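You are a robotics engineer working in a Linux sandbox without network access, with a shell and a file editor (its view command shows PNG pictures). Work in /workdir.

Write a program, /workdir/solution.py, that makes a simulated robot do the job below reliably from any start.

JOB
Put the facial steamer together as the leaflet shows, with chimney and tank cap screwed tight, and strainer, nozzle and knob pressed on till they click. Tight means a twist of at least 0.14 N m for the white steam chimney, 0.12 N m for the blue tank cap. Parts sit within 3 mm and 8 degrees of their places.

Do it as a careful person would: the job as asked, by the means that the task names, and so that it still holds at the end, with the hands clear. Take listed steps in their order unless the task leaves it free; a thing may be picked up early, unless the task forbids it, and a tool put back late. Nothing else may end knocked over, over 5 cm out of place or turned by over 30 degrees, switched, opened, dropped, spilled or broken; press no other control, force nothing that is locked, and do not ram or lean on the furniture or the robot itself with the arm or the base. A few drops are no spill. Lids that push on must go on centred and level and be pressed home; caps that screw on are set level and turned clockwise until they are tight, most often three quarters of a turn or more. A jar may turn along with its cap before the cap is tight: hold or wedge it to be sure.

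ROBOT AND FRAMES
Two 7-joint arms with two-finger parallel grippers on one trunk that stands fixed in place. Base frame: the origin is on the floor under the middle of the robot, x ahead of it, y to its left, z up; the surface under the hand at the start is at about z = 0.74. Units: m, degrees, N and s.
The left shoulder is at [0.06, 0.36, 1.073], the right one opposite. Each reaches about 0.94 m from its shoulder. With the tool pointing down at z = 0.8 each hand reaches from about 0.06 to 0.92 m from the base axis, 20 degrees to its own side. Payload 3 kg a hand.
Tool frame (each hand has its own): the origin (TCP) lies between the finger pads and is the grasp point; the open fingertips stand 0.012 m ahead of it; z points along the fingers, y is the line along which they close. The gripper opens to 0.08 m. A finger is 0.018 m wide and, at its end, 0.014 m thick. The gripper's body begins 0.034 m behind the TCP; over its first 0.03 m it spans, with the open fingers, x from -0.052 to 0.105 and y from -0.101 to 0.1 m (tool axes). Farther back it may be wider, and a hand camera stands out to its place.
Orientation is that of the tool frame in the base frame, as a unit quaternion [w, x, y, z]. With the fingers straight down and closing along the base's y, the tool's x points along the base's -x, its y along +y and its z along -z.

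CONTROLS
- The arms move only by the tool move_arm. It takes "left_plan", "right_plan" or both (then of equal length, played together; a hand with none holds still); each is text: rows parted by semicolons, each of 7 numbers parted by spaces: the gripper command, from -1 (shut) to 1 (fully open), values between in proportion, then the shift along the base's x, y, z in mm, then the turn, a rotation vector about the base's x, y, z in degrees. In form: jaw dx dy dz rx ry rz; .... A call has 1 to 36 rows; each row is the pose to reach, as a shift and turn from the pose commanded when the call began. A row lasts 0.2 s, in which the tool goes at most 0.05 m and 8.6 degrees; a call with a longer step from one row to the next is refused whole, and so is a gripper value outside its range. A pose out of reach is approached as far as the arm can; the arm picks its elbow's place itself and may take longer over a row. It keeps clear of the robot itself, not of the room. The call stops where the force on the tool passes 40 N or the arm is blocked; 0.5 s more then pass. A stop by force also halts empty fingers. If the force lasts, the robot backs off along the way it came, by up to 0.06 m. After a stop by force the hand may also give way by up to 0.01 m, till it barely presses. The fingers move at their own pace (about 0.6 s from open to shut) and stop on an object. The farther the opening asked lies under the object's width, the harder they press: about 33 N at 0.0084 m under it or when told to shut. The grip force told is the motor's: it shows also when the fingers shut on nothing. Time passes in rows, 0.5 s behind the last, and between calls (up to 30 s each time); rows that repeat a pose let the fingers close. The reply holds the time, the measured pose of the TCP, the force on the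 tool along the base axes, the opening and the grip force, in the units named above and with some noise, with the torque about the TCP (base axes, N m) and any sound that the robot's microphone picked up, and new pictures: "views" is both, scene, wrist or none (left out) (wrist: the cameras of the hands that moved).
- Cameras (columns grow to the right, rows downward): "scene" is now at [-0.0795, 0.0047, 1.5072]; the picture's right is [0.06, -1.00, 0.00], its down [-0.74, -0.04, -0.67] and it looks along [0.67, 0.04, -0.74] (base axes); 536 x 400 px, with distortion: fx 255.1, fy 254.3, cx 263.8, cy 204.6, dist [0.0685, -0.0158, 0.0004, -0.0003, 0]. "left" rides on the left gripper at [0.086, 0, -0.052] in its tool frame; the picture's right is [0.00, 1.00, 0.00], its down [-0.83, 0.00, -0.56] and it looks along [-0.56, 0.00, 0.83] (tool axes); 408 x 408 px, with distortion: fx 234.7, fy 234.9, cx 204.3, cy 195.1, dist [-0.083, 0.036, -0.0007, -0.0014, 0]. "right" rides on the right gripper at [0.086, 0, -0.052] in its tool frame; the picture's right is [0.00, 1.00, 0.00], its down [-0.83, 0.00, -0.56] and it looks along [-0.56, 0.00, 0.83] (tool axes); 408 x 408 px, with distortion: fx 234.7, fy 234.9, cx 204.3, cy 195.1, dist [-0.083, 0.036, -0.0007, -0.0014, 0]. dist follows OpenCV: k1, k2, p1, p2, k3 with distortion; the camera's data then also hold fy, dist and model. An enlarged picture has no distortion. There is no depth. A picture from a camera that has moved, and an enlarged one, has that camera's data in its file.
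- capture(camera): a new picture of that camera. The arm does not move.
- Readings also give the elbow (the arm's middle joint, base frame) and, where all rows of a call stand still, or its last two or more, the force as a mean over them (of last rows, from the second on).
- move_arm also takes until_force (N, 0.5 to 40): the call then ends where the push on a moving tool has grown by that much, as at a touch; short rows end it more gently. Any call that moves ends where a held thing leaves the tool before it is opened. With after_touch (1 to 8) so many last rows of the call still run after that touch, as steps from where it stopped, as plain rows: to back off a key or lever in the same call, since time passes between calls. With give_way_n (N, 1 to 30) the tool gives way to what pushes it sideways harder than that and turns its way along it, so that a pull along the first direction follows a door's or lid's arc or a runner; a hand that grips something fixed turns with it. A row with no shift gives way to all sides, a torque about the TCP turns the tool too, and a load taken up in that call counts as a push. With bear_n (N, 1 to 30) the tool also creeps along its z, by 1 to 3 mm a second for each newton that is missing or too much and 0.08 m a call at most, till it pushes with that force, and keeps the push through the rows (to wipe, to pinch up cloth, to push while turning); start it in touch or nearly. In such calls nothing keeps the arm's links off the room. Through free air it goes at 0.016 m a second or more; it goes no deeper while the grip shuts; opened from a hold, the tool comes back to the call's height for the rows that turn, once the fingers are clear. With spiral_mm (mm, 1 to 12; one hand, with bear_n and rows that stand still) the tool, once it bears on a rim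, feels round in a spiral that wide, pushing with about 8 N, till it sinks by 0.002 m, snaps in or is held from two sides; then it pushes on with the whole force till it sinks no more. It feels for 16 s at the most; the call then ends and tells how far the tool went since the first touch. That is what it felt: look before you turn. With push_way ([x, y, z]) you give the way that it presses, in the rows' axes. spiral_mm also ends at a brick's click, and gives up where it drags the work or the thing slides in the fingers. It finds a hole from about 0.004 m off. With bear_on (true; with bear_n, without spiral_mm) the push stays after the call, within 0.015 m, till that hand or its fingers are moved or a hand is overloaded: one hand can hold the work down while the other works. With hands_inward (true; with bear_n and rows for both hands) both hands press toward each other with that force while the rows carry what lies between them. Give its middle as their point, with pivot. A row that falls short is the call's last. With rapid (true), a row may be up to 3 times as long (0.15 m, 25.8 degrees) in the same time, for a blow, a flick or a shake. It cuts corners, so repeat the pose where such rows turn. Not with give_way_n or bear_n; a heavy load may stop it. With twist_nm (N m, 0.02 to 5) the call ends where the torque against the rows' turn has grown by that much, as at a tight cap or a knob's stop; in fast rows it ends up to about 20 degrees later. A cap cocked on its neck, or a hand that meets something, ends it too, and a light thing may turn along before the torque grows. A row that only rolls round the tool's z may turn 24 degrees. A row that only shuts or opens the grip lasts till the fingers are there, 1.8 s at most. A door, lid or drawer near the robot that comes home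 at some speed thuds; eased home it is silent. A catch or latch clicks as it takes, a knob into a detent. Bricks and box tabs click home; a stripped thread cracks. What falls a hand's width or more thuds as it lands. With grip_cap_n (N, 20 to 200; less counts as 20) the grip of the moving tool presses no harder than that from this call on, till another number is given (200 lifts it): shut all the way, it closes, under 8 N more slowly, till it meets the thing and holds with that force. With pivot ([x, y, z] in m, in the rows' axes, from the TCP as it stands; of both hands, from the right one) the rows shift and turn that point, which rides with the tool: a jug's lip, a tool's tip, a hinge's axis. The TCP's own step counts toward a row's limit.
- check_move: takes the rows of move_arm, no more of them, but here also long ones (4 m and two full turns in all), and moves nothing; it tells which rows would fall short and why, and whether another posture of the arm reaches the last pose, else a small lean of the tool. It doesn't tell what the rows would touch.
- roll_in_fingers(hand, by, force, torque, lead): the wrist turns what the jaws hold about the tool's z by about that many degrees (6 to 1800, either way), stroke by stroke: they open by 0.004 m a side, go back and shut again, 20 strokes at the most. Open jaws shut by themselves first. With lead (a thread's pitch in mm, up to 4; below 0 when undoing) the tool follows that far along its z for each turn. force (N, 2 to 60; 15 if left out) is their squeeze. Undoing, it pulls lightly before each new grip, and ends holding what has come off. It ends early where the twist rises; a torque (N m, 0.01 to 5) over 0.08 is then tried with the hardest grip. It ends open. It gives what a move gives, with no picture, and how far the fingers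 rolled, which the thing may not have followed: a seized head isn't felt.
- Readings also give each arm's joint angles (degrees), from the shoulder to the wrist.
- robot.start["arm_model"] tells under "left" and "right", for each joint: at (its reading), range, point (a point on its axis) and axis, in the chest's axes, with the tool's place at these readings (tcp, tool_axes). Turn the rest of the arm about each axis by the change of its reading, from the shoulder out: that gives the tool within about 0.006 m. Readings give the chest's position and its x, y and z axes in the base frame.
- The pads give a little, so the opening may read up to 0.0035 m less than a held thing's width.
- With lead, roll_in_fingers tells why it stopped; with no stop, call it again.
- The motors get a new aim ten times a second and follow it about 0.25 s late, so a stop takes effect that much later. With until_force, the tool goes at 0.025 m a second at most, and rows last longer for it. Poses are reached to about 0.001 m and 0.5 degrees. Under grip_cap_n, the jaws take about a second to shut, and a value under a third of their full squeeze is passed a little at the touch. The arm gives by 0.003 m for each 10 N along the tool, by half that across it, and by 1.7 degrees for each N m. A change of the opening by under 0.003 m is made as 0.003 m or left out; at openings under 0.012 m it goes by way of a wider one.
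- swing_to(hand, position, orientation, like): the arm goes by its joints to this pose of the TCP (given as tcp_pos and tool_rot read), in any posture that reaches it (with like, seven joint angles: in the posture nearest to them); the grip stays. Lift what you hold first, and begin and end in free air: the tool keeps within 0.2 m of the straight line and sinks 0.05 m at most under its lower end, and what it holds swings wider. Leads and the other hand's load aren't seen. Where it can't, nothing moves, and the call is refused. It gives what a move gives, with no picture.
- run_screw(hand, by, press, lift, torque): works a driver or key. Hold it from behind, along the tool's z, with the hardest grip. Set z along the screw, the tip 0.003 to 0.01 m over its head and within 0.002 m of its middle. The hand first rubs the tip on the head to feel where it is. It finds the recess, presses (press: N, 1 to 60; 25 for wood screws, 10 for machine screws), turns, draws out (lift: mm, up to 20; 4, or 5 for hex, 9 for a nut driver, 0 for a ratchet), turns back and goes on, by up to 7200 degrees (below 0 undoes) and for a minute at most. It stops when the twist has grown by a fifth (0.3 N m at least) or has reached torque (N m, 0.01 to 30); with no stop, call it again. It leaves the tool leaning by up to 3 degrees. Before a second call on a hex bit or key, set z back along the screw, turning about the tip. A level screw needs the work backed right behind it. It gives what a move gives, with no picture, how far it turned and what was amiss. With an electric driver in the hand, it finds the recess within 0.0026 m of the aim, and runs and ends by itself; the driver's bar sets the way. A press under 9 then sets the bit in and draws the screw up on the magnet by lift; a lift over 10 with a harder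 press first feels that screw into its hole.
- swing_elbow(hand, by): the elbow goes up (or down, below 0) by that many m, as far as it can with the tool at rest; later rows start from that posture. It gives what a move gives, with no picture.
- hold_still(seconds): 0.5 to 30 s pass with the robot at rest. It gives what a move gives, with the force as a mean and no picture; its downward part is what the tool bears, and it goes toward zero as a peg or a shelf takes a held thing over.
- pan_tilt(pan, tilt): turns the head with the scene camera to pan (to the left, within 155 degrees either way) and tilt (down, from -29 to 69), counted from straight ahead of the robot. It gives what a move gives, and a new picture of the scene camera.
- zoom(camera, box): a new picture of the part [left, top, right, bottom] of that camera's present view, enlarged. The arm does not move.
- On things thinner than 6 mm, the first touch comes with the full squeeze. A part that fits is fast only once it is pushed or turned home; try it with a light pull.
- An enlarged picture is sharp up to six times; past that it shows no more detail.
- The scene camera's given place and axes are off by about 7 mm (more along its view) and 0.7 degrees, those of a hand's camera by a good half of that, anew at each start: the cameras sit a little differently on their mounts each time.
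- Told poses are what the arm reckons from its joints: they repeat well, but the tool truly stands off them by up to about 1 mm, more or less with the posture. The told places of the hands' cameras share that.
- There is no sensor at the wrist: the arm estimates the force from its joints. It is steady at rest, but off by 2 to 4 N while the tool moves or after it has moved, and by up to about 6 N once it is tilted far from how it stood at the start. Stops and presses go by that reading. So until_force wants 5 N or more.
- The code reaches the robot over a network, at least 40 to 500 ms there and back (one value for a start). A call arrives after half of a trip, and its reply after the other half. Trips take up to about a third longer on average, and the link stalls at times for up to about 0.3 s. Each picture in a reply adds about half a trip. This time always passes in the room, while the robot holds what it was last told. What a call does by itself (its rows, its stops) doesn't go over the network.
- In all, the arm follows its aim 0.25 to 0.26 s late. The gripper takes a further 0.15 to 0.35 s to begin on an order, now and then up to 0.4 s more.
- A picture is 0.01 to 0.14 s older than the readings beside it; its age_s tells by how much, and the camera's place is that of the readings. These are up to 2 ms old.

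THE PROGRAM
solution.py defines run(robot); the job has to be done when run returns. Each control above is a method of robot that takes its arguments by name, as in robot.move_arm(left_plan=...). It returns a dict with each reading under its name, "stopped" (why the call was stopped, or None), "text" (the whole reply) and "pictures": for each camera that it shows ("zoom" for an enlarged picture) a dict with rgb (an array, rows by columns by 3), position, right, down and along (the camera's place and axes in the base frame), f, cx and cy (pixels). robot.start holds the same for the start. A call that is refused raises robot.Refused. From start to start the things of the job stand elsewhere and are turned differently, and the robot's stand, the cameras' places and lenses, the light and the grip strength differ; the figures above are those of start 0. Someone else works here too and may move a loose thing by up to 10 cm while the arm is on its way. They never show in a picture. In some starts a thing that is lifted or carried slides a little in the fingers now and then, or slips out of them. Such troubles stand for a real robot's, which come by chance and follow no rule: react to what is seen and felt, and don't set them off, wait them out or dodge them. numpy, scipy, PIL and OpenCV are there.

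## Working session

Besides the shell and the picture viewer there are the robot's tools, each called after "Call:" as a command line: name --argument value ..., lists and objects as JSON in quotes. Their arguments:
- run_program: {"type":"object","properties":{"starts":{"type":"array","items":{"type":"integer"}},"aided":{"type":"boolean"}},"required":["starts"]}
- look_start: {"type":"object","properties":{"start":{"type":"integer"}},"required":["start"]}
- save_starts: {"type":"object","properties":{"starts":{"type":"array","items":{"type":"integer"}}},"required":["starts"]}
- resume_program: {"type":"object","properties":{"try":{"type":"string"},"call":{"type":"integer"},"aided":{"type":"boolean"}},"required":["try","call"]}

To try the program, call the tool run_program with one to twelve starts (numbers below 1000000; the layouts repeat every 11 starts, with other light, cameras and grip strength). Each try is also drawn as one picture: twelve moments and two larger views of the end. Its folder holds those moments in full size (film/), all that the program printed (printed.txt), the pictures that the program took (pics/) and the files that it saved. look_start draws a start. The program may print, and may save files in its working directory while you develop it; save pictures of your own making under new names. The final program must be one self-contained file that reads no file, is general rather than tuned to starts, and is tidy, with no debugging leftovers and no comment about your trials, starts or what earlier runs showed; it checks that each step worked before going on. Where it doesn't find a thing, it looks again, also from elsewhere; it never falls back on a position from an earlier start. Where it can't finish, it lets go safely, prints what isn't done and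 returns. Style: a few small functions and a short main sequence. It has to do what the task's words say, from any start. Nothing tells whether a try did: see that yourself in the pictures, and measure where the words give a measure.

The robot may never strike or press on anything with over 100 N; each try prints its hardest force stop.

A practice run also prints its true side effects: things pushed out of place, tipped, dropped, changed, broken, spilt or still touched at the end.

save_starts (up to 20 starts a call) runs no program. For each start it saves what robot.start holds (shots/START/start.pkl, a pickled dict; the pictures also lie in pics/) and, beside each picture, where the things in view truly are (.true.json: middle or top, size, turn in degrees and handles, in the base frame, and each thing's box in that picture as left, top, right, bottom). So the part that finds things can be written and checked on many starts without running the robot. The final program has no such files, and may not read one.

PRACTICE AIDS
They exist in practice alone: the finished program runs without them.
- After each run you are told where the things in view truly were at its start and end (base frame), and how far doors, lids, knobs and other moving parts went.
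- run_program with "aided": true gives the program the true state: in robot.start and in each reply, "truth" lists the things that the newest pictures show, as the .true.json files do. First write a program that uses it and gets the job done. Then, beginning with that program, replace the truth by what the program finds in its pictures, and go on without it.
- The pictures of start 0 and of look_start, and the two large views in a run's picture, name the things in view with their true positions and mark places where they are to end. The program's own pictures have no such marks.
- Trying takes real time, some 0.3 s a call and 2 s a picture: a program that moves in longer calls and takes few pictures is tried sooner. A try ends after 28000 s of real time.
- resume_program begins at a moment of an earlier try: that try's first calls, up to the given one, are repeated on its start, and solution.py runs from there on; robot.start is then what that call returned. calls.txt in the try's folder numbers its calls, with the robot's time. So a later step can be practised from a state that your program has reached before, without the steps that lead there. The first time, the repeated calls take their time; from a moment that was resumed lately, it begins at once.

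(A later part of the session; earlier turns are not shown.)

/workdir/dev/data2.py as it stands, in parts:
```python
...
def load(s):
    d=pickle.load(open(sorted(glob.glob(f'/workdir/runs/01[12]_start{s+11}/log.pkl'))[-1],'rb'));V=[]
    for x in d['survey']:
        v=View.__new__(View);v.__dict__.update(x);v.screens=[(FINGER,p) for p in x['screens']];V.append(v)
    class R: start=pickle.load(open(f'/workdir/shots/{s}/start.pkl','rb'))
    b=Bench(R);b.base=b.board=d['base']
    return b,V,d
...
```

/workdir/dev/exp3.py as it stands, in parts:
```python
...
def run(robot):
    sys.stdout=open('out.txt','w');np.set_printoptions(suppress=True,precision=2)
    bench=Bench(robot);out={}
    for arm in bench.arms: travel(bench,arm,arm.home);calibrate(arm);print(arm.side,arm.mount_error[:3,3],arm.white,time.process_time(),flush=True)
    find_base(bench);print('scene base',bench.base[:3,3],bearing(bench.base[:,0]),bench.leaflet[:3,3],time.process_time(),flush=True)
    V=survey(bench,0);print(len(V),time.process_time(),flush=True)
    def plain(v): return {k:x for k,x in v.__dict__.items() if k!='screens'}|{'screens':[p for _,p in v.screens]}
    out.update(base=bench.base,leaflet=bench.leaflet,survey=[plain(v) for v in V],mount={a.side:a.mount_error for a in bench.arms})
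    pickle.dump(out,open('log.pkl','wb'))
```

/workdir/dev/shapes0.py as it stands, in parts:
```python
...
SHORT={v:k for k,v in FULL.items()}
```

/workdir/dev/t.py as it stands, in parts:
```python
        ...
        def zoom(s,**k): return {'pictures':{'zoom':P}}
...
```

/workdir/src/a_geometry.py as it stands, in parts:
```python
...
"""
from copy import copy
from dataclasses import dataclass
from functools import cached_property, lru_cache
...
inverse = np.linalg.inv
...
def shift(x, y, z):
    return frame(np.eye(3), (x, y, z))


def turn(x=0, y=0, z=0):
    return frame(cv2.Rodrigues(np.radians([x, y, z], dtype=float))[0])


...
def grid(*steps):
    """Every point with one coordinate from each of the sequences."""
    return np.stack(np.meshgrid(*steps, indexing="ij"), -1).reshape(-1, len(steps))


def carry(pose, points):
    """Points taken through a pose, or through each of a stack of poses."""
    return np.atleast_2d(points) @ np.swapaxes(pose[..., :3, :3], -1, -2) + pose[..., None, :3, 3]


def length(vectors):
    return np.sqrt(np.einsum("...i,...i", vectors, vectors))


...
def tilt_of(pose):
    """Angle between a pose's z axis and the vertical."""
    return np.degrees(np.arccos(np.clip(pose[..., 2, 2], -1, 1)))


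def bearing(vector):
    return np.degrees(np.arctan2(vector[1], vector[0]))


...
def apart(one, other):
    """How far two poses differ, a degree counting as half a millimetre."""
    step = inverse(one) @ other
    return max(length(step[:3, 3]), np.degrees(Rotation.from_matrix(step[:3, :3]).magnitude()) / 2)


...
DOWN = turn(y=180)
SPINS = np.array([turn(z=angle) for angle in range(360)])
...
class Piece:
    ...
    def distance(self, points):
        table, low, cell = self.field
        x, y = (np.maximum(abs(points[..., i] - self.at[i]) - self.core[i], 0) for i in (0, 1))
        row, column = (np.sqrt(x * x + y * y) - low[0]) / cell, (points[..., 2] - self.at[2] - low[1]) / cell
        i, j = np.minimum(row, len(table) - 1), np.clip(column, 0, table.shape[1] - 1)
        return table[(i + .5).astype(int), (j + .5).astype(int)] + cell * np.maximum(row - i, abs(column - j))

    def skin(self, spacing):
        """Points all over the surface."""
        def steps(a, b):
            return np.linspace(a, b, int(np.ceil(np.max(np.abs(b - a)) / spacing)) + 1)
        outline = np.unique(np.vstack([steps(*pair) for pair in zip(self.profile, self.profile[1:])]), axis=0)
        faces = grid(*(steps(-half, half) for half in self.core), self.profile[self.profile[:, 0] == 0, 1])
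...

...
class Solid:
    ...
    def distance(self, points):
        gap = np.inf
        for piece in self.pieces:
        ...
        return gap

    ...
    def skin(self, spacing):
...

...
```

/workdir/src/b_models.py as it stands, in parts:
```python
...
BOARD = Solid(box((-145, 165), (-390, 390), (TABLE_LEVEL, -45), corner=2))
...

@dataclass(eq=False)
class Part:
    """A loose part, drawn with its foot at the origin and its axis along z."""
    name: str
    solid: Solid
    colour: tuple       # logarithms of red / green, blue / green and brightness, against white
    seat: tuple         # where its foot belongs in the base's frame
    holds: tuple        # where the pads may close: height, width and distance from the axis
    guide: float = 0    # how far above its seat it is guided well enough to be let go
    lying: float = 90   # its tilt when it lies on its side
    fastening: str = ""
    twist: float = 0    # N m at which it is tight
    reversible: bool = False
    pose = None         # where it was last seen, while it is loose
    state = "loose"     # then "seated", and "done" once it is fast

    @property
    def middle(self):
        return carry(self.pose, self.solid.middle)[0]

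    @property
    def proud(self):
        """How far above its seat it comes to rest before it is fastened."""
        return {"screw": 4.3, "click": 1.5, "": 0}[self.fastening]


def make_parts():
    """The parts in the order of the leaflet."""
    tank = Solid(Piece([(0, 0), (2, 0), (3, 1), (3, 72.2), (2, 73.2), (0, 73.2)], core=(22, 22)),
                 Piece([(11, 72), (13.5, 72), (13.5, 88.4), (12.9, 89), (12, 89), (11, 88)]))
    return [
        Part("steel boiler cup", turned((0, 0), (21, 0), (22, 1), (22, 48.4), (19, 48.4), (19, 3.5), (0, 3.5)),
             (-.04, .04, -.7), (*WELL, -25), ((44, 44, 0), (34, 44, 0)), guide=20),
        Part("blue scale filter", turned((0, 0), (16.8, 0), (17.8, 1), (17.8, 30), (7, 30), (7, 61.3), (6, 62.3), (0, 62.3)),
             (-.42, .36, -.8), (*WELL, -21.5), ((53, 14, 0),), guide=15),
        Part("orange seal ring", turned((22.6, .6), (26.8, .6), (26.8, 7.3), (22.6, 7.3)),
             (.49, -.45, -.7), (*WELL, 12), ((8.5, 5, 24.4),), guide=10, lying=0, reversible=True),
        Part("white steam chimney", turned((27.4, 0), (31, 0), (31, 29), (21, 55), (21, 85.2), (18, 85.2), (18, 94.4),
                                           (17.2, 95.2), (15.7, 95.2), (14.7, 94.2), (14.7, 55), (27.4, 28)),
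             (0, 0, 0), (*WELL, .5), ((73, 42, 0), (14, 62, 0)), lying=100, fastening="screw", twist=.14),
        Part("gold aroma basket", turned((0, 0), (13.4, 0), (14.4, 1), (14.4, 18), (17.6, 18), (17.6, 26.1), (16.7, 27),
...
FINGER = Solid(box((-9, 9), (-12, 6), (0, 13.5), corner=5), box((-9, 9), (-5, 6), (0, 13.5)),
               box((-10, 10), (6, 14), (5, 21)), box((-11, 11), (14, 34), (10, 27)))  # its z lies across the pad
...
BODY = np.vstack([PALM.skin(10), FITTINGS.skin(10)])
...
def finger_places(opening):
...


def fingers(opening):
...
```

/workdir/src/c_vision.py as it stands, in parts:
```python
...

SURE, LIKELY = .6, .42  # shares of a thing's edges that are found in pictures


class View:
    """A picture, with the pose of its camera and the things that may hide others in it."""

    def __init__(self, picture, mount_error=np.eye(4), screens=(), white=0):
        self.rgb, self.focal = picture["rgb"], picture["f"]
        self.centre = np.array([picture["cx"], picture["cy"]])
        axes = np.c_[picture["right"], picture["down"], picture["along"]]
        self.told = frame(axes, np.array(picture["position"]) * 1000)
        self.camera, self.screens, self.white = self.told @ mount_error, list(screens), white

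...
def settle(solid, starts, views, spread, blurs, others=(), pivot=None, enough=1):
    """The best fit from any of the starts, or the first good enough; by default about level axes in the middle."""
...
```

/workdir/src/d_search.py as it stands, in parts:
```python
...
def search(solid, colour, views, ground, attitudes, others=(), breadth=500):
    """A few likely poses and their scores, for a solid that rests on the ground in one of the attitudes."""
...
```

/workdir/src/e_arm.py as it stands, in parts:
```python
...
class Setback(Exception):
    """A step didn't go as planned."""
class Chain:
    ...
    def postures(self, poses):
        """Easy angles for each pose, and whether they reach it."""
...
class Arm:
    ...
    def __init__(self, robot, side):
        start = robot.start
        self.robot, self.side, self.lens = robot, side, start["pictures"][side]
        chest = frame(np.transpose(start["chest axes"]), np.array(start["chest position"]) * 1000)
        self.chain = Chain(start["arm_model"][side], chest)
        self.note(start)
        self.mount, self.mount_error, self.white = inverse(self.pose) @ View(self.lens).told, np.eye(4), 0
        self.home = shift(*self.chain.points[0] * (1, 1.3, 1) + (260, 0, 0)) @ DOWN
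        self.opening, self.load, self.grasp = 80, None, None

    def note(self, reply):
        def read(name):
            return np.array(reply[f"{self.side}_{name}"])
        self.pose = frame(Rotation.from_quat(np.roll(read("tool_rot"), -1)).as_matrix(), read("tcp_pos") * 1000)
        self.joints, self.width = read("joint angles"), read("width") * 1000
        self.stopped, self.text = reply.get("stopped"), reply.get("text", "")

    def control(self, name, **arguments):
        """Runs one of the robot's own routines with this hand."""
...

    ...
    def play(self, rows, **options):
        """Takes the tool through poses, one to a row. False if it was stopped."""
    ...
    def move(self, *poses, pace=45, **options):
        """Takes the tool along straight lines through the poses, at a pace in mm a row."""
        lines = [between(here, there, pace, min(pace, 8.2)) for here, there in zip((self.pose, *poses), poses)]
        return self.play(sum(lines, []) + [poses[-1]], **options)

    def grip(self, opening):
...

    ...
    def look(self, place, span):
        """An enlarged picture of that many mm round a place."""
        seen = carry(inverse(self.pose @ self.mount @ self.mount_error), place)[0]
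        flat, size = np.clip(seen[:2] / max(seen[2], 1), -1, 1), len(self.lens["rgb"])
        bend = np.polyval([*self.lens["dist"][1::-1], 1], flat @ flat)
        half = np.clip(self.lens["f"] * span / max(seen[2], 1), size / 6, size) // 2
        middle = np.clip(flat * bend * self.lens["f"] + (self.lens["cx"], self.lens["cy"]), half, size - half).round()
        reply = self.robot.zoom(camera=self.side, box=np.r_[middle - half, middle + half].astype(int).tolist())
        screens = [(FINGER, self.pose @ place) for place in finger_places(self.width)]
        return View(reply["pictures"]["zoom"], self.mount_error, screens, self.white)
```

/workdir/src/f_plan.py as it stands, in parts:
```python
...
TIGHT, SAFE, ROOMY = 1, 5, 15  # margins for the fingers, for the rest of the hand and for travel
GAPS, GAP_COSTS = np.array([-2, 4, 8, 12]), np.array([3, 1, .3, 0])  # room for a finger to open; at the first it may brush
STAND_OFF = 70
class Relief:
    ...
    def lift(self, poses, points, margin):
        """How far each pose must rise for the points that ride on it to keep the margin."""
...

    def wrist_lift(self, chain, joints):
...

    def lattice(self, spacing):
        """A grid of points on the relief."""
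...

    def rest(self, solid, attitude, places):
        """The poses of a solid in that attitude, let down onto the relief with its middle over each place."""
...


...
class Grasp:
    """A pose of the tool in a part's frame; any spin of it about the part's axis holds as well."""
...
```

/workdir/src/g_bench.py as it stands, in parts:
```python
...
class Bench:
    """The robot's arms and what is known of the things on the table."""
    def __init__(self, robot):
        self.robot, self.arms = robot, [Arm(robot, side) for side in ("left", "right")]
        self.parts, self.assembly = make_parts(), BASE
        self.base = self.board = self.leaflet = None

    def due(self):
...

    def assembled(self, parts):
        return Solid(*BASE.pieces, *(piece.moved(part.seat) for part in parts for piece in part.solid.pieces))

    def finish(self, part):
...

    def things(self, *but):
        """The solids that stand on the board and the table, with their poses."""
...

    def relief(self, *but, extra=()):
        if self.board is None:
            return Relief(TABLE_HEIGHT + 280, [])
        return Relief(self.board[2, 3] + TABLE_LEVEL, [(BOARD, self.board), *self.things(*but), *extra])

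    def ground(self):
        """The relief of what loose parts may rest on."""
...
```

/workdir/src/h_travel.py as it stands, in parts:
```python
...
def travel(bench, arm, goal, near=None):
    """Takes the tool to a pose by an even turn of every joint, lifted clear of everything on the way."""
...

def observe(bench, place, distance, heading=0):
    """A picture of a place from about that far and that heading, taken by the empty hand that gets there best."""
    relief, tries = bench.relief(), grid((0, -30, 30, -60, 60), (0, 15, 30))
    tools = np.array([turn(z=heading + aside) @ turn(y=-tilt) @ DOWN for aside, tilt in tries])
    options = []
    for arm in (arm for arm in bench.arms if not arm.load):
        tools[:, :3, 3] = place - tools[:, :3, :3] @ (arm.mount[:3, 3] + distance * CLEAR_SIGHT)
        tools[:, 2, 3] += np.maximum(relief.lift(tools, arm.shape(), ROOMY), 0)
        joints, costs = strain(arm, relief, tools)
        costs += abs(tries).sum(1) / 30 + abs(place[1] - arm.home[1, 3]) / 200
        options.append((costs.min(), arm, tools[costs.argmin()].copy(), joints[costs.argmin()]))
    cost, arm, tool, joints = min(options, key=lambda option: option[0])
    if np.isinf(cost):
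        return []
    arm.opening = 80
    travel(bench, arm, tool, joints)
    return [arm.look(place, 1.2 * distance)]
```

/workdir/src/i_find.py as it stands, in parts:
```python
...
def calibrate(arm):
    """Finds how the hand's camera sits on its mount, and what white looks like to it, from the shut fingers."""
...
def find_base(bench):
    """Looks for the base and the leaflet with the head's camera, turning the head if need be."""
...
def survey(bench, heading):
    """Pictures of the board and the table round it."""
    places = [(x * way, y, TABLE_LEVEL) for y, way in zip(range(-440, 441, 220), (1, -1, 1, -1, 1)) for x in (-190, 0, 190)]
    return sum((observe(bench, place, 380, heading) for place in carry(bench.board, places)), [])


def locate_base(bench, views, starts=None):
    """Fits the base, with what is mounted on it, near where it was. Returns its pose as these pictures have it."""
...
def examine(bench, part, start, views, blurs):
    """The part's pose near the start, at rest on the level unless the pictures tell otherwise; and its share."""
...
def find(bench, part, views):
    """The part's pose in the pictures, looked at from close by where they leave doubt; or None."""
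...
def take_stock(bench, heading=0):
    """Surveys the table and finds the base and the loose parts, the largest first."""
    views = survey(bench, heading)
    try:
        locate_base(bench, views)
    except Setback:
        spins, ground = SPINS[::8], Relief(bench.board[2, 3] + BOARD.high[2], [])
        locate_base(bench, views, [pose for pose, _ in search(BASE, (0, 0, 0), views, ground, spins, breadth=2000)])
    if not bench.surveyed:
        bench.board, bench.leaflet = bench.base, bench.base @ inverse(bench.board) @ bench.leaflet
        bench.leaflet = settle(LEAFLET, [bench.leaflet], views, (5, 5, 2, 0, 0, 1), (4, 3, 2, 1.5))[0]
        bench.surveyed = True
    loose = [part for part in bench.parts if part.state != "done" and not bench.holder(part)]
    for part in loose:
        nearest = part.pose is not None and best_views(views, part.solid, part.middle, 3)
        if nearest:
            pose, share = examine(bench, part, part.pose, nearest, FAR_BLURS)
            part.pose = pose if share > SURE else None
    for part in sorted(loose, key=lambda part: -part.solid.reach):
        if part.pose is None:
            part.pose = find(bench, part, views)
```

```bash
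cd /workdir && python3 - <<'EOF'
def sub(f,a,b):
    s=open(f).read();assert s.count(a)==1,(f,a,s.count(a));open(f,'w').write(s.replace(a,b))
# arm
f='src/e_arm.py'
sub(f,"self.note(start)\n        self.mount,","self.clicked = False\n        self.note(start)\n        self.mount,")
sub(f,'''reply.get("stopped"), reply.get("text", "")
''','''reply.get("stopped") or "", reply.get("text", "")
        self.clicked |= bool(re.search("heard:.*(snap|click)", self.text))
''')
sub(f,'''        reply = self.robot.zoom(camera=self.side, box=np.r_[middle - half, middle + half].astype(int).tolist())
        screens = [(FINGER, self.pose @ place) for place in finger_places(self.width)]
        return View(reply["pictures"]["zoom"], self.mount_error, screens, self.white)''',
'''        reply = self.robot.zoom(camera=self.side, box=np.r_[middle - half, middle + half].astype(int).tolist())
        view = View(reply["pictures"]["zoom"], self.mount_error, self.white)
        self.pose = view.told @ inverse(self.mount)
        view.screens = [(FINGER, self.pose @ place) for place in finger_places(self.width)]
        return view''')
sub(f,"sum(lines, []) + [poses[-1]], **options","sum(lines, []) + [poses[-1]] * 2, **options")
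sub('src/a_geometry.py','from copy import copy\n','import re\nfrom copy import copy\n')
f='src/c_vision.py'
sub(f,"mount_error=np.eye(4), screens=(), white=0","mount_error=np.eye(4), white=0")
sub(f,"self.told @ mount_error, list(screens), white","self.told @ mount_error, [], white")
sub(f,'''        axes = np.c_[picture["right"], picture["down"], picture["along"]]
''','''        axes = Rotation.from_matrix(np.c_[picture["right"], picture["down"], picture["along"]]).as_matrix()
''')
sub(f,"found in pictures\n","found in pictures\nFAR_BLURS, NEAR_BLURS = (5, 4, 3, 2, 1.5, 1.2), (4, 3, 2, 1.5, 1, .7, .5)\n")
# travel
f='src/h_travel.py'
sub(f,'''def observe(bench, place, distance, heading=0):
    """A picture of a place from about that far and that heading, taken by the empty hand that gets there best."""''',
'''def observe(bench, place, distance, heading, span):
    """A picture of a place from about that far and that heading, taken by the hand that gets there best."""''')
sub(f,"for arm in (arm for arm in bench.arms if not arm.load):","for arm in bench.arms:")
sub(f,"arm.look(place, 1.2 * distance)","arm.look(place, span)")
f='src/i_find.py'
sub(f,"observe(bench, place, 380, heading)","observe(bench, place, 380, heading, 460)")
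sub(f," and not bench.holder(part)]","]")
sub(f,'''            part.pose = find(bench, part, views)
''','''            part.pose = find(bench, part, views)
        part.state = "seated" if bench.on_seat(part) else "hemmed" if hemmed_in(bench, part) else "loose"
''')
sub(f,'''            part.pose = find(bench, part, views)
        part.state''','''            part.pose = find(bench, part, views)
    for part in loose:
        part.state''')
f='src/g_bench.py'
sub(f,"self.base = self.board = self.leaflet = None","self.base = self.board = self.leaflet = None\n        self.surveyed = False")
sub(f,'''    def assembled(''','''    def on_seat(self, part):
        """Whether the part is due, and was last seen level and on its seat, or waiting there to be fastened."""
        if part is not self.due() or part.pose is None:
            return False
        off = carry(inverse(self.seat(part)), part.middle)[0] - part.solid.middle
        tilt = tilt_of(part.pose) if not part.reversible else 90 - abs(tilt_of(part.pose) - 90)
        return length(off[:2]) < 2.5 and -2.5 < off[2] < 2.5 + 1.5 * part.proud and tilt < 6

    def assembled(''')
sub(f,'''    def relief(self, *but, extra=()):''','''    def relief(self, *but, extra=()):''')
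# plan
s=open('src/f_plan.py').read()
s=s[:s.index('@dataclass\nclass Stance')]+'''@dataclass
class Stance:
    """A way for one arm to have a part in hand at some pose, or by the fall above it."""
    arm: Arm
    grasp: Grasp
    tool: np.ndarray
    fall: float
    gap: float
    cost: float
    joints: np.ndarray

    @property
    def opening(self):
        return self.grasp.width + np.clip(2 * self.gap, 3.3, 16)

    @property
    def pose(self):
        return shift(0, 0, -self.fall) @ self.tool @ inverse(self.grasp.pose)


@lru_cache
def grasps_of(part):
    """The grasps, straight or leaning, on the way to which the hand doesn't meet the part."""
    def room(poses, points):
        return part.solid.distance(carry(poses, points)).min()

    def fits(grasp):
        way_in = np.array([grasp.pose @ shift(0, 0, -back) for back in range(0, STAND_OFF, 8)])
        return (grasp.width < 68 and room(grasp.pose, fingers(grasp.width)) > -2.3
                and room(way_in, fingers(grasp.width + 8)) > 1 and room(way_in, BODY) > 4)
    across = [Grasp(shift(0, offset, height) @ DOWN @ turn(y=lean) @ shift(0, 0, -depth), width,
                    rank * .4 + (depth - 3) * .15 + abs(lean) / 60 + (lean != 0))
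              for rank, (height, width, offset) in enumerate(part.holds)
              for depth, lean in grid((3, 7), range(-144, 145, 12))]
    end_to_end = [Grasp(shift(*part.solid.middle) @ turn(x=side) @ shift(0, 0, -depth), part.solid.high[2], 3)
                  for side, depth in grid((-90, 90), (0, 6))]
    return [grasp for grasp in across + end_to_end if fits(grasp)]


def free_tools(relief, grasp, poses, fall):
    """The tool's poses with the part at these, raised by up to the fall, that leave the hand room.

    Each comes with its fall, the gap by which a finger can open, and its cost.
    """
    tools = poses @ grasp.pose
    tools = tools[tilt_of(tools) > 100]
    rises = relief.lift(tools, BODY, SAFE)
    tools, rises = tools[rises <= fall], np.maximum(rises[rises <= fall], 0)
    if not len(tools):
        return []
    rises = np.maximum.accumulate([np.maximum(relief.lift(tools, fingers(grasp.width + 2 * gap), TIGHT), rises)
                                   for gap in GAPS])
    costs = np.where(rises <= fall, rises / 3 + GAP_COSTS[:, None], np.inf)
    best = costs.argmin(0), np.arange(len(tools))
    tools[:, 2, 3] += rises[best]
    costs = costs[best] + np.clip(relief.lift(tools, BODY, ROOMY) / 8, 0, 1.5) + ((180 - tilt_of(tools)) / 50) ** 2
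    for back in (15, 35, STAND_OFF):
        away = tools @ shift(0, 0, -back)
        costs[np.maximum(relief.lift(away, BODY, SAFE), relief.lift(away, fingers(grasp.width + 8), TIGHT)) > 0] = np.inf
    return [option for option in zip(tools, rises[best], GAPS[best[0]], costs) if option[-1] < np.inf]


def strain(arm, relief, tools):
    """Joint angles for each pose of the tool, and a cost for being awkward, far off or out of reach."""
    joints, reached = arm.chain.postures(tools)
    room = np.minimum(joints - arm.chain.least, arm.chain.most - joints)
    costs = (np.maximum(1 - room / 25, 0) ** 2).sum(1) * 2 + abs(joints - arm.joints).max(1) / 150
    return joints, np.where(reached & (relief.wrist_lift(arm.chain, joints) <= 0), costs, np.inf)


def alike(part, pose):
    """The poses in which a part is the same as in this one."""
    level = turn(z=bearing(pose[2 if 3 < tilt_of(pose) < 177 else 0]))
    spun = pose @ level @ SPINS[::15] if part.solid.round else pose @ SPINS[::90]
    return np.vstack([spun, spun @ shift(*2 * part.solid.middle) @ DOWN]) if part.reversible else spun


def stances(arms, relief, poses, grasps, fall=0, least_gap=-2):
    """For each arm and grasp, the cheapest stance with the part at one of the poses, or up to the fall above it."""
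    options = [(grasp, *option) for grasp in grasps for option in free_tools(relief, grasp, poses, fall)
               if option[2] >= least_gap]
    found = {}
    for arm in arms if options else ():
        all_joints, strains = strain(arm, relief, np.array([option[1] for option in options]))
        for (grasp, *option, cost), joints, extra in zip(options, all_joints, strains):
            if cost + extra < (found[arm, grasp].cost if (arm, grasp) in found else np.inf):
                found[arm, grasp] = Stance(arm, grasp, *option, cost + extra, joints)
    return found


def free_spots(relief, board, radius):
    """A few level places with room round them, where both arms reach."""
    places = relief.lattice(5)
    heights, on_board = places[..., 2], carry(inverse(board), places)
    uneven = cv2.morphologyEx(heights, cv2.MORPH_GRADIENT, np.ones((3, 3))) > 1
    level, room = (5 * cv2.distanceTransform(np.uint8(~taken), cv2.DIST_L2, 5)
                   for taken in (uneven, on_board[..., 2] > BOARD.high[2] + 3))
    merit = np.minimum(room - radius, 110) - length(places[..., :2] - (500, 0)) / 5
    merit[(level < radius + 10) | (on_board[..., 0] < -270) | (abs(on_board[..., 1]) > 420)] = -np.inf
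    for _ in range(4):
        best = places[np.unravel_index(merit.argmax(), merit.shape)]
        yield best
        merit[length(places - best) < 90] = -np.inf


def destinations(bench, part, relief, mount):
    """Where a part may be put next, with the cost of the detour.

    That is its seat, if it is to be mounted; else upright on a spot from which it gets there; else on its side.
    """
    seat = alike(part, shift(0, 0, part.proud) @ bench.seat(part))
    if mount:
        yield 0, seat
    seats = stances(bench.arms, relief, seat, grasps_of(part), part.guide)
    spots = list(free_spots(relief, bench.board, part.solid.high[0]))
    for spot in spots:
        standing = alike(part, shift(*spot))
        if stances(bench.arms, relief, standing, {grasp for _, grasp in seats}, 0, 4).keys() & seats.keys():
            yield 6, standing
    for spot in spots[:2] if part.lying else ():
        yield 16, np.vstack([alike(part, relief.rest(part.solid, spin @ turn(y=part.lying), spot[None])[0])
                             for spin in SPINS[::45]])


def best_route(bench, part, picks, mount):
    """The cheapest of the picks, the put that goes with it, and whether that is at the part's seat."""
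    relief, best, least = bench.relief(part), None, np.inf
    arms, grasps = ({key[i] for key in picks} for i in (0, 1))
    for detour, poses in destinations(bench, part, relief, mount) if picks else ():
        puts = stances(arms, relief, poses, grasps, 0 if detour else part.guide)
        for key in picks.keys() & puts.keys():
            cost = detour + picks[key].cost + key[1].cost + puts[key].cost
            if cost < least:
                best, least = (picks[key], puts[key], not detour), cost
        if least < detour + 9:
            break
    return best


def picks_of(bench, part, relief):
    return stances(bench.arms, relief, alike(part, part.pose), grasps_of(part), least_gap=4)


def next_pick(bench, part, waiting=()):
    """The part to take up next and its stance: this one, or a neighbour that is in its way. None if neither helps."""
    def route(*gone):
        return best_route(bench, part, picks_of(bench, part, bench.relief(part, *gone)), part is bench.due())
    direct = route()
    if direct or len(waiting) > 1:
        return direct and (part, direct[0])
    others = [other for other in bench.parts if other.pose is not None and other not in (part, *waiting)]
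    near = sorted(others, key=lambda other: length(other.middle - part.middle) - other.solid.reach)[:4]
    for group in [*combinations(near, 1), *combinations(near, 2)]:
        if route(*group):
            for other in group:
                if pick := next_pick(bench, other, (part, *waiting)):
                    return pick
    return None


def hemmed_in(bench, part):
    """Whether a loose part will be much harder to take up once the parts before it are mounted."""
    def effort(relief):
        return min((pick.cost + pick.grasp.cost for pick in picks_of(bench, part, relief).values()), default=np.inf)
    if part.pose is None or part is bench.due() or length(part.middle - bench.base[:3, 3]) > 230:
        return False
    earlier = bench.parts[:bench.parts.index(part)]
    later = effort(bench.relief(part, *earlier, extra=[(bench.assembled(earlier), bench.base)]))
    return later > 8 and later > effort(bench.relief(part, *earlier)) + 5
'''
open('src/f_plan.py','w').write(s)
EOF
cat > src/j_handle.py <<'EOF'


# ---------------------------------------------------------------- handling parts

def pick(bench, part, stance):
    """Takes a part up, looking at it on the way. Leaves it if that shows that it needs another grasp."""
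    arm, grasp, relief = stance.arm, stance.grasp, bench.relief(part)
    arm.opening, part.pose = stance.opening, stance.pose
    travel(bench, arm, stance.tool @ shift(0, 0, -STAND_OFF), stance.joints)
    for back in (25, 0):
        pose, share = examine(bench, part, part.pose, [arm.look(part.middle, 2 * part.solid.reach + 40)], NEAR_BLURS)
        if share < LIKELY:
            raise Setback(f"the {part.name} is not where it was")
        moved, part.pose = apart(part.pose, pose), pose
        options = [option for option in free_tools(relief, grasp, pose[None], 1) if option[2] >= 4]
        if moved > (8 if back else 4) or not options:
            arm.move(stance.tool @ shift(0, 0, -STAND_OFF), pace=15)
            return
        stance.tool, stance.fall, stance.gap, _ = options[0]
        arm.opening = stance.opening
        if not arm.move(stance.tool @ shift(0, 0, -back), pace=5, until_force=10):
            raise Setback(f"the fingers met something on the way to the {part.name}")
    arm.grip(0)
    if abs(arm.width + 1 - grasp.width) > 3.5:
        raise Setback(f"the fingers didn't close on the {part.name} as they should")
    arm.load, arm.grasp, part.state = part, grasp, "loose"
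    arm.move(shift(0, 0, 20) @ arm.pose, pace=10)


def look_in_hand(arm):
    """Finds how the part lies in the fingers. Returns the picture, which also shows what is under it."""
    part, inside = arm.load, inverse(arm.grasp.pose)
    view = arm.look(carry(arm.pose @ inside, part.solid.middle / 2)[0], 2 * part.solid.reach + 90)
    starts = [arm.pose @ shift(0, 0, slide) @ turn(y=lean) @ inside for lean, slide in grid((0, -15, 15, -30, 30), (0, 6))]
    part.pose, share = settle(part.solid, starts, [view], (2, .5, 4, 2, 8, 2), NEAR_BLURS, pivot=arm.pose, enough=SURE)
    if share < LIKELY:
        raise Setback(f"the {part.name} doesn't lie in the fingers as it should")
    arm.grasp = Grasp(inverse(part.pose) @ arm.pose, arm.grasp.width)
    return view


def hover(bench, arm, mount):
    """Carries the part to just over where it goes next. Returns its stance there, and whether that is its seat."""
    part = arm.load
    for _ in range(4):
        route = best_route(bench, part, {(arm, arm.grasp): Stance(arm, arm.grasp, arm.pose, 0, 0, 0, arm.joints)}, mount)
        if not route:
            break
        _, stance, seated = route
        rise = bench.relief(part).lift(stance.pose[None], part.solid.skin(3), SAFE)[0]
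        travel(bench, arm, shift(0, 0, max(rise - stance.fall, 0) + 6) @ stance.tool, stance.joints)
        view, goal = look_in_hand(arm), stance.pose
        if seated:
            goal = inverse(bench.base) @ goal
            goal = locate_base(bench, [view]) @ goal
        for option in free_tools(bench.relief(part), arm.grasp, goal[None], 2 + seated * part.guide):
            if apart(shift(0, 0, stance.fall - option[1]) @ option[0], stance.tool) < 6:
                return Stance(arm, arm.grasp, *option, stance.joints), seated
    raise Setback(f"the {part.name} can't be put anywhere as it is held")


def put(bench, arm, mount):
    """Lowers the part onto its seat, feeling for the way in if need be, or onto a free spot; and lets it go."""
    part = arm.load
    stance, seated = hover(bench, arm, mount)
    above = shift(0, 0, (arm.pose - stance.tool)[2, 3]) @ stance.tool
    arm.clicked = False
    arm.move(above, above, shift(0, 0, -8 * (stance.fall < 2.5)) @ stance.tool, pace=4, until_force=8)
    if seated and (arm.pose - stance.tool)[2, 3] > 2.5:
        arm.play([arm.pose] * 3, bear_n=10, spiral_mm=4, push_way=[0, 0, -1])
        if (arm.pose - stance.tool)[2, 3] > 3 + part.proud:
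            raise Setback(f"the {part.name} doesn't go in")
    part.pose, part.clicked = stance.pose, arm.clicked
    let_go(arm, stance.opening)
    if seated:
        inspect(bench, arm, part)


def let_go(arm, opening):
    arm.load = None
    arm.grip(opening)
    arm.move(arm.pose @ shift(0, 0, -20), pace=5)
    arm.move(arm.pose @ shift(0, 0, 20 - STAND_OFF), pace=25)


def inspect(bench, arm, part):
    """How far above its seat a part sits, looked at from other sides too if it doesn't seem to be there."""
    place, span = carry(bench.seat(part), part.solid.middle)[0], 2 * part.solid.reach + 90
    for heading in (None, 50, -50):
        views = [arm.look(place, span)] if heading is None else observe(bench, place, 200, heading, span)
        seat = locate_base(bench, views) @ shift(*part.seat) if views else bench.seat(part)
        starts = [seat @ shift(0, 0, height) for height in (0, 4, 8, 12)]
        pose, share = settle(part.solid, starts, views, (1, 1, 3, 2, 2, 1), NEAR_BLURS[2:], bench.things(part))
        part.pose = pose if share > LIKELY else part.pose
        if share > LIKELY and bench.on_seat(part):
            part.state = "seated"
            return (inverse(seat) @ pose)[2, 3]
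    raise Setback(f"the {part.name} is not on its seat")


def stand_over(bench, part, arm, tool, joints):
    """Takes the open or shut hand over a seated part. Returns the tool's pose, set right by a look from there."""
    travel(bench, arm, shift(0, 0, 30) @ tool, joints)
    tool, part.pose = inverse(bench.base) @ tool, shift(0, 0, part.proud) @ bench.seat(part)
    locate_base(bench, [arm.look(part.middle, 2 * part.solid.reach + 120)])
    return bench.base @ tool


def press(bench, part):
    """Presses a seated part home with the shut fingers. True once it has clicked."""
    tips = [Grasp(shift(0, 0, part.solid.high[2] + 5) @ DOWN @ turn(y=lean) @ shift(0, 0, -7), 0) for lean in range(-60, 61, 12)]
    options = stances(bench.arms, bench.relief(part), alike(part, bench.seat(part)), tips)
    if not options:
        raise Setback(f"there is no room to press the {part.name}")
    stance = min(options.values(), key=lambda option: option.cost)
    arm, arm.opening, arm.clicked = stance.arm, 0, part.clicked
    tool = stand_over(bench, part, arm, stance.tool, stance.joints)
    for force in (30, 38):
        if not arm.clicked:
            arm.move(shift(0, 0, 8) @ tool, shift(0, 0, -25) @ tool, pace=4, until_force=force)
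    part.clicked = arm.clicked
    arm.move(shift(0, 0, 30) @ tool, pace=10)
    return part.clicked


def widest_stroke(bench, part, grasp):
    """The arm, the tool's pose and the joints from which a part can be turned clockwise, and by how much."""
    relief, tools, options = bench.relief(part), bench.seat(part) @ SPINS[::-15] @ grasp.pose, []
    blocked = np.maximum(relief.lift(tools, BODY, SAFE), relief.lift(tools, fingers(grasp.width + 24), TIGHT)) > 0
    for arm in bench.arms:
        joints, costs = strain(arm, relief, tools)
        costs = np.where(blocked, np.inf, costs + np.clip(relief.lift(tools, BODY, ROOMY) / 4, 0, 3))
        for first, steps in grid(range(len(tools)), (8, 6, 4, 2)):
            run = (first + np.arange(steps + 1)) % len(tools)
            if abs(np.diff(joints[run], axis=0)).max() < 30:
                options.append((costs[run].max() + 40 / steps, arm, tools[first], joints[first], 15 * steps))
    cost, *best = min(options, key=lambda option: option[0], default=[np.inf])
    if np.isinf(cost):
        raise Setback(f"there is no room to turn the {part.name}")
    return best


def screw(bench, part):
    """Turns a seated part clockwise, stroke by stroke. True once it is tight and down on its seat."""
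    grasp = min(grasps_of(part), key=lambda option: option.cost)
    arm, tool, joints, stroke = widest_stroke(bench, part, grasp)
    arm.opening = grasp.width + 16
    tool = stand_over(bench, part, arm, shift(0, 0, part.proud) @ tool, joints)
    if not arm.move(shift(0, 0, 25) @ tool, tool, pace=5, until_force=10):
        raise Setback(f"the fingers met something on the way to the {part.name}")
    for _ in range(720 // stroke):
        arm.control("roll_in_fingers", by=int(stroke), force=30, torque=2 * part.twist, lead=3)
        tight = "torque" in arm.stopped
        if tight:
            break
        arm.move(shift(0, 0, (arm.pose - tool)[2, 3]) @ tool)
    let_go(arm, arm.opening)
    return inspect(bench, arm, part) < part.proud / 2 and tight


# ---------------------------------------------------------------- the job

def advance(bench):
    """Does the next thing that brings the part that is due nearer to being mounted."""
    due = bench.due()
    for arm in bench.arms:
        if arm.load:
            return put(bench, arm, mount=arm.load is due)
    if due.pose is None:
        raise Setback(f"the {due.name} is not in sight")
    if due.state == "seated":
        if not due.fastening or {"screw": screw, "click": press}[due.fastening](bench, due):
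            return bench.finish(due)
        raise Setback(f"the {due.name} is not fast yet")
    for part in [part for part in bench.parts if part.state == "hemmed"] + [due]:
        if choice := next_pick(bench, part):
            return pick(bench, *choice)
    raise Setback(f"no grasp reaches the {due.name}")


def clear_hands(bench):
    """Sets down what is held, and takes the hands away from the things."""
    for arm in bench.arms:
        if arm.load:
            put(bench, arm, mount=False)
        elif apart(arm.pose, arm.home) > 30:
            let_go(arm, arm.width + 10)
    for arm in bench.arms:
        travel(bench, arm, arm.home)


def get_bearings(bench, setbacks):
    """Finds out where everything is, at the start and after a setback."""
    clear_hands(bench)
    if bench.board is None:
        for arm in bench.arms:
            calibrate(arm)
        find_base(bench)
    take_stock(bench, heading=(0, 0, 35, -35)[setbacks % 4])


def run(robot):
    bench, setbacks, in_doubt = Bench(robot), 0, True
    for _ in range(200):
        try:
            if in_doubt:
                get_bearings(bench, setbacks)
            in_doubt = False
            advance(bench)
        except (Setback, robot.Refused) as trouble:
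            print("Setback:", trouble)
            setbacks, in_doubt = setbacks + 1, True
        if not bench.due() or setbacks > 12:
            break
    clear_hands(bench)
    undone = [part.name for part in bench.parts if part.state != "done"]
    print("Not done: " + ", ".join(undone) if undone else "The steamer is assembled.")
EOF
python3 - <<'EOF'
f='/workdir/src/b_models.py';s=open(f).read()
s=s.replace('''    state = "loose"     # then "seated", and "done" once it is fast
''','''    state = "loose"     # or "hemmed" in by what is to be mounted; then "seated", and "done" once it is fast
    clicked = False
''');open(f,'w').write(s)
EOF
cat > dev/tp.py <<'EOF'
from common import *
poses=pickle.load(open('poses.pkl','rb'));cal=pickle.load(open('cal.pkl','rb'))
LEAF=[(182,32,-1.8),(197,36,-1.2),(188,-20,.2),(193,-10,-.8),(177,0,0),(192,0,1),(185,-18,-2.8),(177,0,0),(177,1,0),(195,20,0),(194,14,-1.1)]
class R: pass
def bench_of(s):
    r=R();r.start=pickle.load(open(f'/workdir/shots/{s}/start.pkl','rb'))
    b=Bench(r);b.base=b.board=cal[s]['baseleft']@shift(0,0,0);b.leaflet=b.base@shift(*LEAF[s][:2],-53)@turn(z=LEAF[s][2])@turn(y=-60)
    for a in b.arms: a.joints=a.chain.postures(a.home[None])[0][0]
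    g=b.ground()
    for p in b.parts:
        p.pose=poses[s][p.name]
        if s==6 and 'basket' in p.name: p.pose=g.rest(p.solid,np.eye(4),p.middle[None])[0]
    return b
def lean(g): return np.degrees(np.arctan2(-g.pose[0,2],-g.pose[2,2]))
def desc(st): return 't%d g%d c%.1f'%(round(180-tilt_of(st.tool)),st.gap,st.cost)
def simulate(b,verbose=False):
    row=[]
    for p in b.parts:
        if p.state!='done' and hemmed_in(b,p): p.state='hemmed'
    row.append('hemmed '+' '.join(SHORT[p.name] for p in b.parts if p.state=='hemmed'));fails=0;n=0
    while due:=b.due():
        choice=None;n+=1
        for p in [p for p in b.parts if p.state=='hemmed']+[due]:
            if choice:=next_pick(b,p): break
        if not choice or n>6: row.append('NONE '+SHORT[due.name]);b.finish(due);fails+=1;n=0;continue
        p,a=choice;p.state='loose';arm=a.arm
        _,c,seated=best_route(b,p,{(arm,a.grasp):Stance(arm,a.grasp,arm.pose,0,0,0,arm.joints)},p is due)
        txt='%s %s l%d/%d %s>%s%s'%(SHORT[p.name],arm.side[0],round(lean(a.grasp)),a.grasp.pose[2,3],desc(a),desc(c),' f%.0f'%c.fall if seated else ' spot%s/%d'%(c.pose[:2,3].round(),tilt_of(c.pose)))
        if verbose or not seated or a.cost+c.cost>6: row.append(txt)
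        p.pose=c.pose
        if seated:
            if p.fastening=='screw':
                w=widest_stroke(b,p,min(grasps_of(p),key=lambda g:g.cost))
                if verbose or w[3]<90: row.append('stroke %s %d'%(w[0].side,w[3]))
            b.finish(p);n=0
    return row,fails
if __name__=='__main__':
  for s in map(int,sys.argv[1:]):
    b=bench_of(s);t0=time.time()
    if s==0: print({SHORT[p.name]:len(grasps_of(p)) for p in b.parts})
    row,_=simulate(b,s==0)
    print(s,'%.0fs'%(time.time()-t0),'\n    '.join(row),flush=True)
EOF
cd dev; (python3 tp.py 0 2 4 6 8 10 > a.txt 2>&1 &  python3 tp.py 1 3 5 7 9 > b.txt 2>&1; wait); cat a.txt b.txt
```

```text
{'boiler': 82, 'filter': 44, 'ring': 18, 'chimney': 54, 'basket': 104, 'stone': 154, 'nozzle': 44, 'tank': 36, 'strainer': 104, 'cap': 54, 'knob': 104, 'cup': 52, 'vial': 44, 'hood': 32}
0 43s hemmed 
    boiler r l0/51 t0 g12 c0.8>t0 g12 c0.7 f0
    filter l l0/60 t0 g12 c0.5>t0 g12 c0.6 f0
    NONE ring
    chimney l l0/76 t0 g12 c0.6>t0 g12 c0.6 f0
    stroke left 120
    basket l l-36/30 t43 g12 c1.8>t36 g12 c1.7 f2
    stone l l0/37 t0 g12 c0.5>t0 g12 c0.5 f0
    nozzle l l0/28 t0 g12 c0.5>t0 g12 c0.5 f0
    tank r l0/66 t0 g12 c0.7>t0 g12 c0.6 f0
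    strainer r l60/36 t23 g12 c1.0>t60 g12 c2.6 f1
    cap r l0/21 t1 g12 c0.5>t0 g12 c0.6 f0
    stroke right 60
    knob l l-24/15 t3 g12 c0.7>t24 g12 c0.8 f0
    cup r l0/34 t19 g12 c0.7>t0 g8 c2.4 f0
    vial r l-24/52 t24 g12 c0.8>t24 g12 c2.3 f0
    hood l l0/78 t0 g12 c0.6>t0 g12 c0.5 f0
2 47s hemmed knob
    knob l l0/16 t1 g12 c1.9>t0 g12 c0.6 spot[ 370. -135.]/0
    NONE ring
    chimney l l-72/75 t20 g12 c2.2>t72 g12 c4.4 f0
    stroke right 30
    hood l l108/9 t42 g12 c1.7>t40 g12 c1.2 spot[432.  27.]/68
4 44s hemmed 
    NONE ring
    stroke right 60
    cup l l-84/31 t3 g12 c0.6>t6 g12 c0.6 spot[504.  14.]/90
6 47s hemmed cap
    cap r l0/25 t1 g12 c2.4>t0 g12 c0.6 spot[420. 125.]/0
    NONE ring
    chimney l l96/72 t19 g12 c0.9>t4 g12 c0.5 spot[453. -33.]/100
    stroke right 60
8 55s hemmed 
    NONE ring
    chimney l l-96/13 t4 g12 c0.6>t4 g12 c0.5 spot[392.  38.]/100
    stroke right 30
10 73s hemmed 
    NONE ring
    strainer r l-84/33 t15 g4 c3.5>t0 g12 c0.6 spot[445. -17.]/84
    stroke right 60
    hood l l108/9 t40 g12 c2.0>t40 g12 c1.2 spot[432.  27.]/68
1 52s hemmed 
    NONE ring
    chimney l l-84/73 t22 g12 c1.4>t16 g12 c0.6 spot[337. -73.]/100
    stroke right 60
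3 43s hemmed 
    NONE ring
    chimney l l108/11 t17 g12 c1.3>t8 g12 c0.5 spot[482. 165.]/100
    stroke right 60
    vial r l24/52 t24 g12 c4.5>t24 g12 c2.6 f0
5 56s hemmed 
    NONE ring
    chimney l l-72/73 t32 g12 c2.6>t72 g12 c4.3 f0
    hood l l0/78 t0 g12 c0.6>t0 g12 c0.5 spot[460.  25.]/0
    stone l l36/35 t35 g12 c7.2>t36 g12 c1.8 f2
    stroke left 30
7 67s hemmed 
    NONE ring
    chimney l l-84/14 t17 g12 c0.7>t16 g12 c0.6 spot[383.   5.]/100
    tank r l0/66 t0 g12 c2.2>t0 g12 c0.5 spot[435.   0.]/0
    strainer r l-180/17 t8 g12 c0.7>t6 g12 c0.6 spot[450.   3.]/84
    stroke right 60
9 59s hemmed 
    NONE ring
    strainer l l-84/29 t1 g12 c4.1>t0 g12 c0.6 spot[512.  12.]/84
    stroke left 30
```

```bash
cd /workdir/dev && cat > t.py <<'EOF'
from tp import *
for s in (0,2):
    b=bench_of(s);p=b.parts[9]
    for q in b.parts[:9]: b.finish(q)
    g=min(grasps_of(p),key=lambda g:g.cost);R=b.relief(p);tools=b.seat(p)@SPINS[::-15]@g.pose
    print(R.lift(tools,BODY,SAFE).round(),R.lift(tools,fingers(g.width+24),TIGHT).round(),sep='\n')
    for a in b.arms: print(strain(a,R,tools)[1].round(1))
b=bench_of(0);p=b.parts[2]
for q in b.parts[:2]: b.finish(q)
print([(round(lean(g)),g.pose[2,3].round()) for g in grasps_of(p)],len(picks_of(b,p,b.relief(p))))
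g=min(grasps_of(p),key=lambda g:g.cost);R=b.relief(p);T=alike(p,b.seat(p))[:24]@g.pose
print(R.lift(T,BODY,SAFE).round(),*[R.lift(T,fingers(g.width+2*k),TIGHT).round(1) for k in GAPS],sep='\n')
print(R.lift(T@shift(0,0,-15),fingers(g.width+8),TIGHT).round(1))
EOF
python3 t.py
```

```text
[ 16.  16. -29. -29.  15.  15.  15.  15. -29. -29.  16.  16.  16.  16. -29. -29. -29. -29. -29. -29. -29. -29.  16.  16.]
[-65. -15. -11. -11. -11. -65. -65. -15. -11. -11. -11. -65. -65. -15. -11. -11. -11. -65. -65. -15. -11. -11. -11. -65.]
[0.6 0.6 0.6 0.6 0.6 0.6 0.6 0.6 0.6 0.6 0.6 0.7 0.8 0.9 1.1 2.4 3.2 inf 2.9 2.9 1.2 0.7 0.6 0.6]
[0.6 0.6 0.6 0.6 0.9 inf inf inf 3.2 2.9 1.3 inf inf inf inf inf inf 0.6 0.6 0.6 0.6 0.6 0.6 0.6]
[ 16.  16. -29. -29.  15.  15.  15.  15. -29. -29.  16.  16.  16.  16. -29. -29. -29. -29. -29. -29. -29. -29.  16.  16.]
[-65. -15. -11. -11. -11. -65. -65. -15. -11. -11. -11. -65. -65. -15. -11. -11. -11. -65. -65. -15. -11. -11. -11. -65.]
[0.6 0.6 0.6 0.6 0.6 0.6 0.6 0.6 0.6 0.6 0.7 0.8 0.9 1.  1.3 2.9 3.2 inf 2.9 2.5 0.9 0.6 0.6 0.6]
[0.6 0.6 0.6 0.7 1.1 2.8 inf inf 3.2 2.3 1.1 0.9 inf inf inf inf inf inf 0.6 0.6 0.6 0.6 0.6 0.6]
[(-36, np.float64(11.0)), (-24, np.float64(11.0)), (-12, np.float64(11.0)), (0, np.float64(12.0)), (12, np.float64(11.0)), (24, np.float64(11.0)), (36, np.float64(11.0)), (-36, np.float64(14.0)), (-24, np.float64(15.0)), (-12, np.float64(15.0)), (0, np.float64(16.0)), (12, np.float64(15.0)), (24, np.float64(15.0)), (36, np.float64(14.0)), (-180, np.float64(4.0)), (-180, np.float64(4.0)), (-180, np.float64(4.0)), (-180, np.float64(4.0))] 11
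[-12. -12. -12. -12. -12. -12. -12. -12. -12. -12. -12. -12. -12. -12. -12. -12. -12. -12. -12. -12. -12. -12. -12. -12.]
[12.9 12.9 12.9 12.9 12.9 12.9 12.9 12.9 12.9 12.9 12.9 12.9 12.9 12.9 12.9 12.9 12.9 12.9 12.9 12.9 12.9 12.9 12.9 12.9]
[30.3 30.3 30.3 30.3 30.3 30.3 30.3 30.3 30.3 30.3 30.3 30.3 30.3 30.3 30.3 30.3 30.3 30.3 30.3 30.3 30.3 30.3 30.3 30.3]
[30.3 30.3 30.3 30.3 30.3 30.3 30.3 30.3 30.3 30.3 30.3 30.3 30.3 30.3 30.3 30.3 30.3 30.3 30.3 30.3 30.3 30.3 30.3 30.3]
[30.3 30.3 30.3 30.3 30.3 30.3 30.3 30.3 30.3 30.3 30.3 30.3 30.3 30.3 30.3 30.3 30.3 30.3 30.3 30.3 30.3 30.3 30.3 30.3]
[15.3 15.3 15.3 15.3 15.3 15.3 15.3 15.3 15.3 15.3 15.3 15.3 15.3 15.3 15.3 15.3 15.3 15.3 15.3 15.3 15.3 15.3 15.3 15.3]
```

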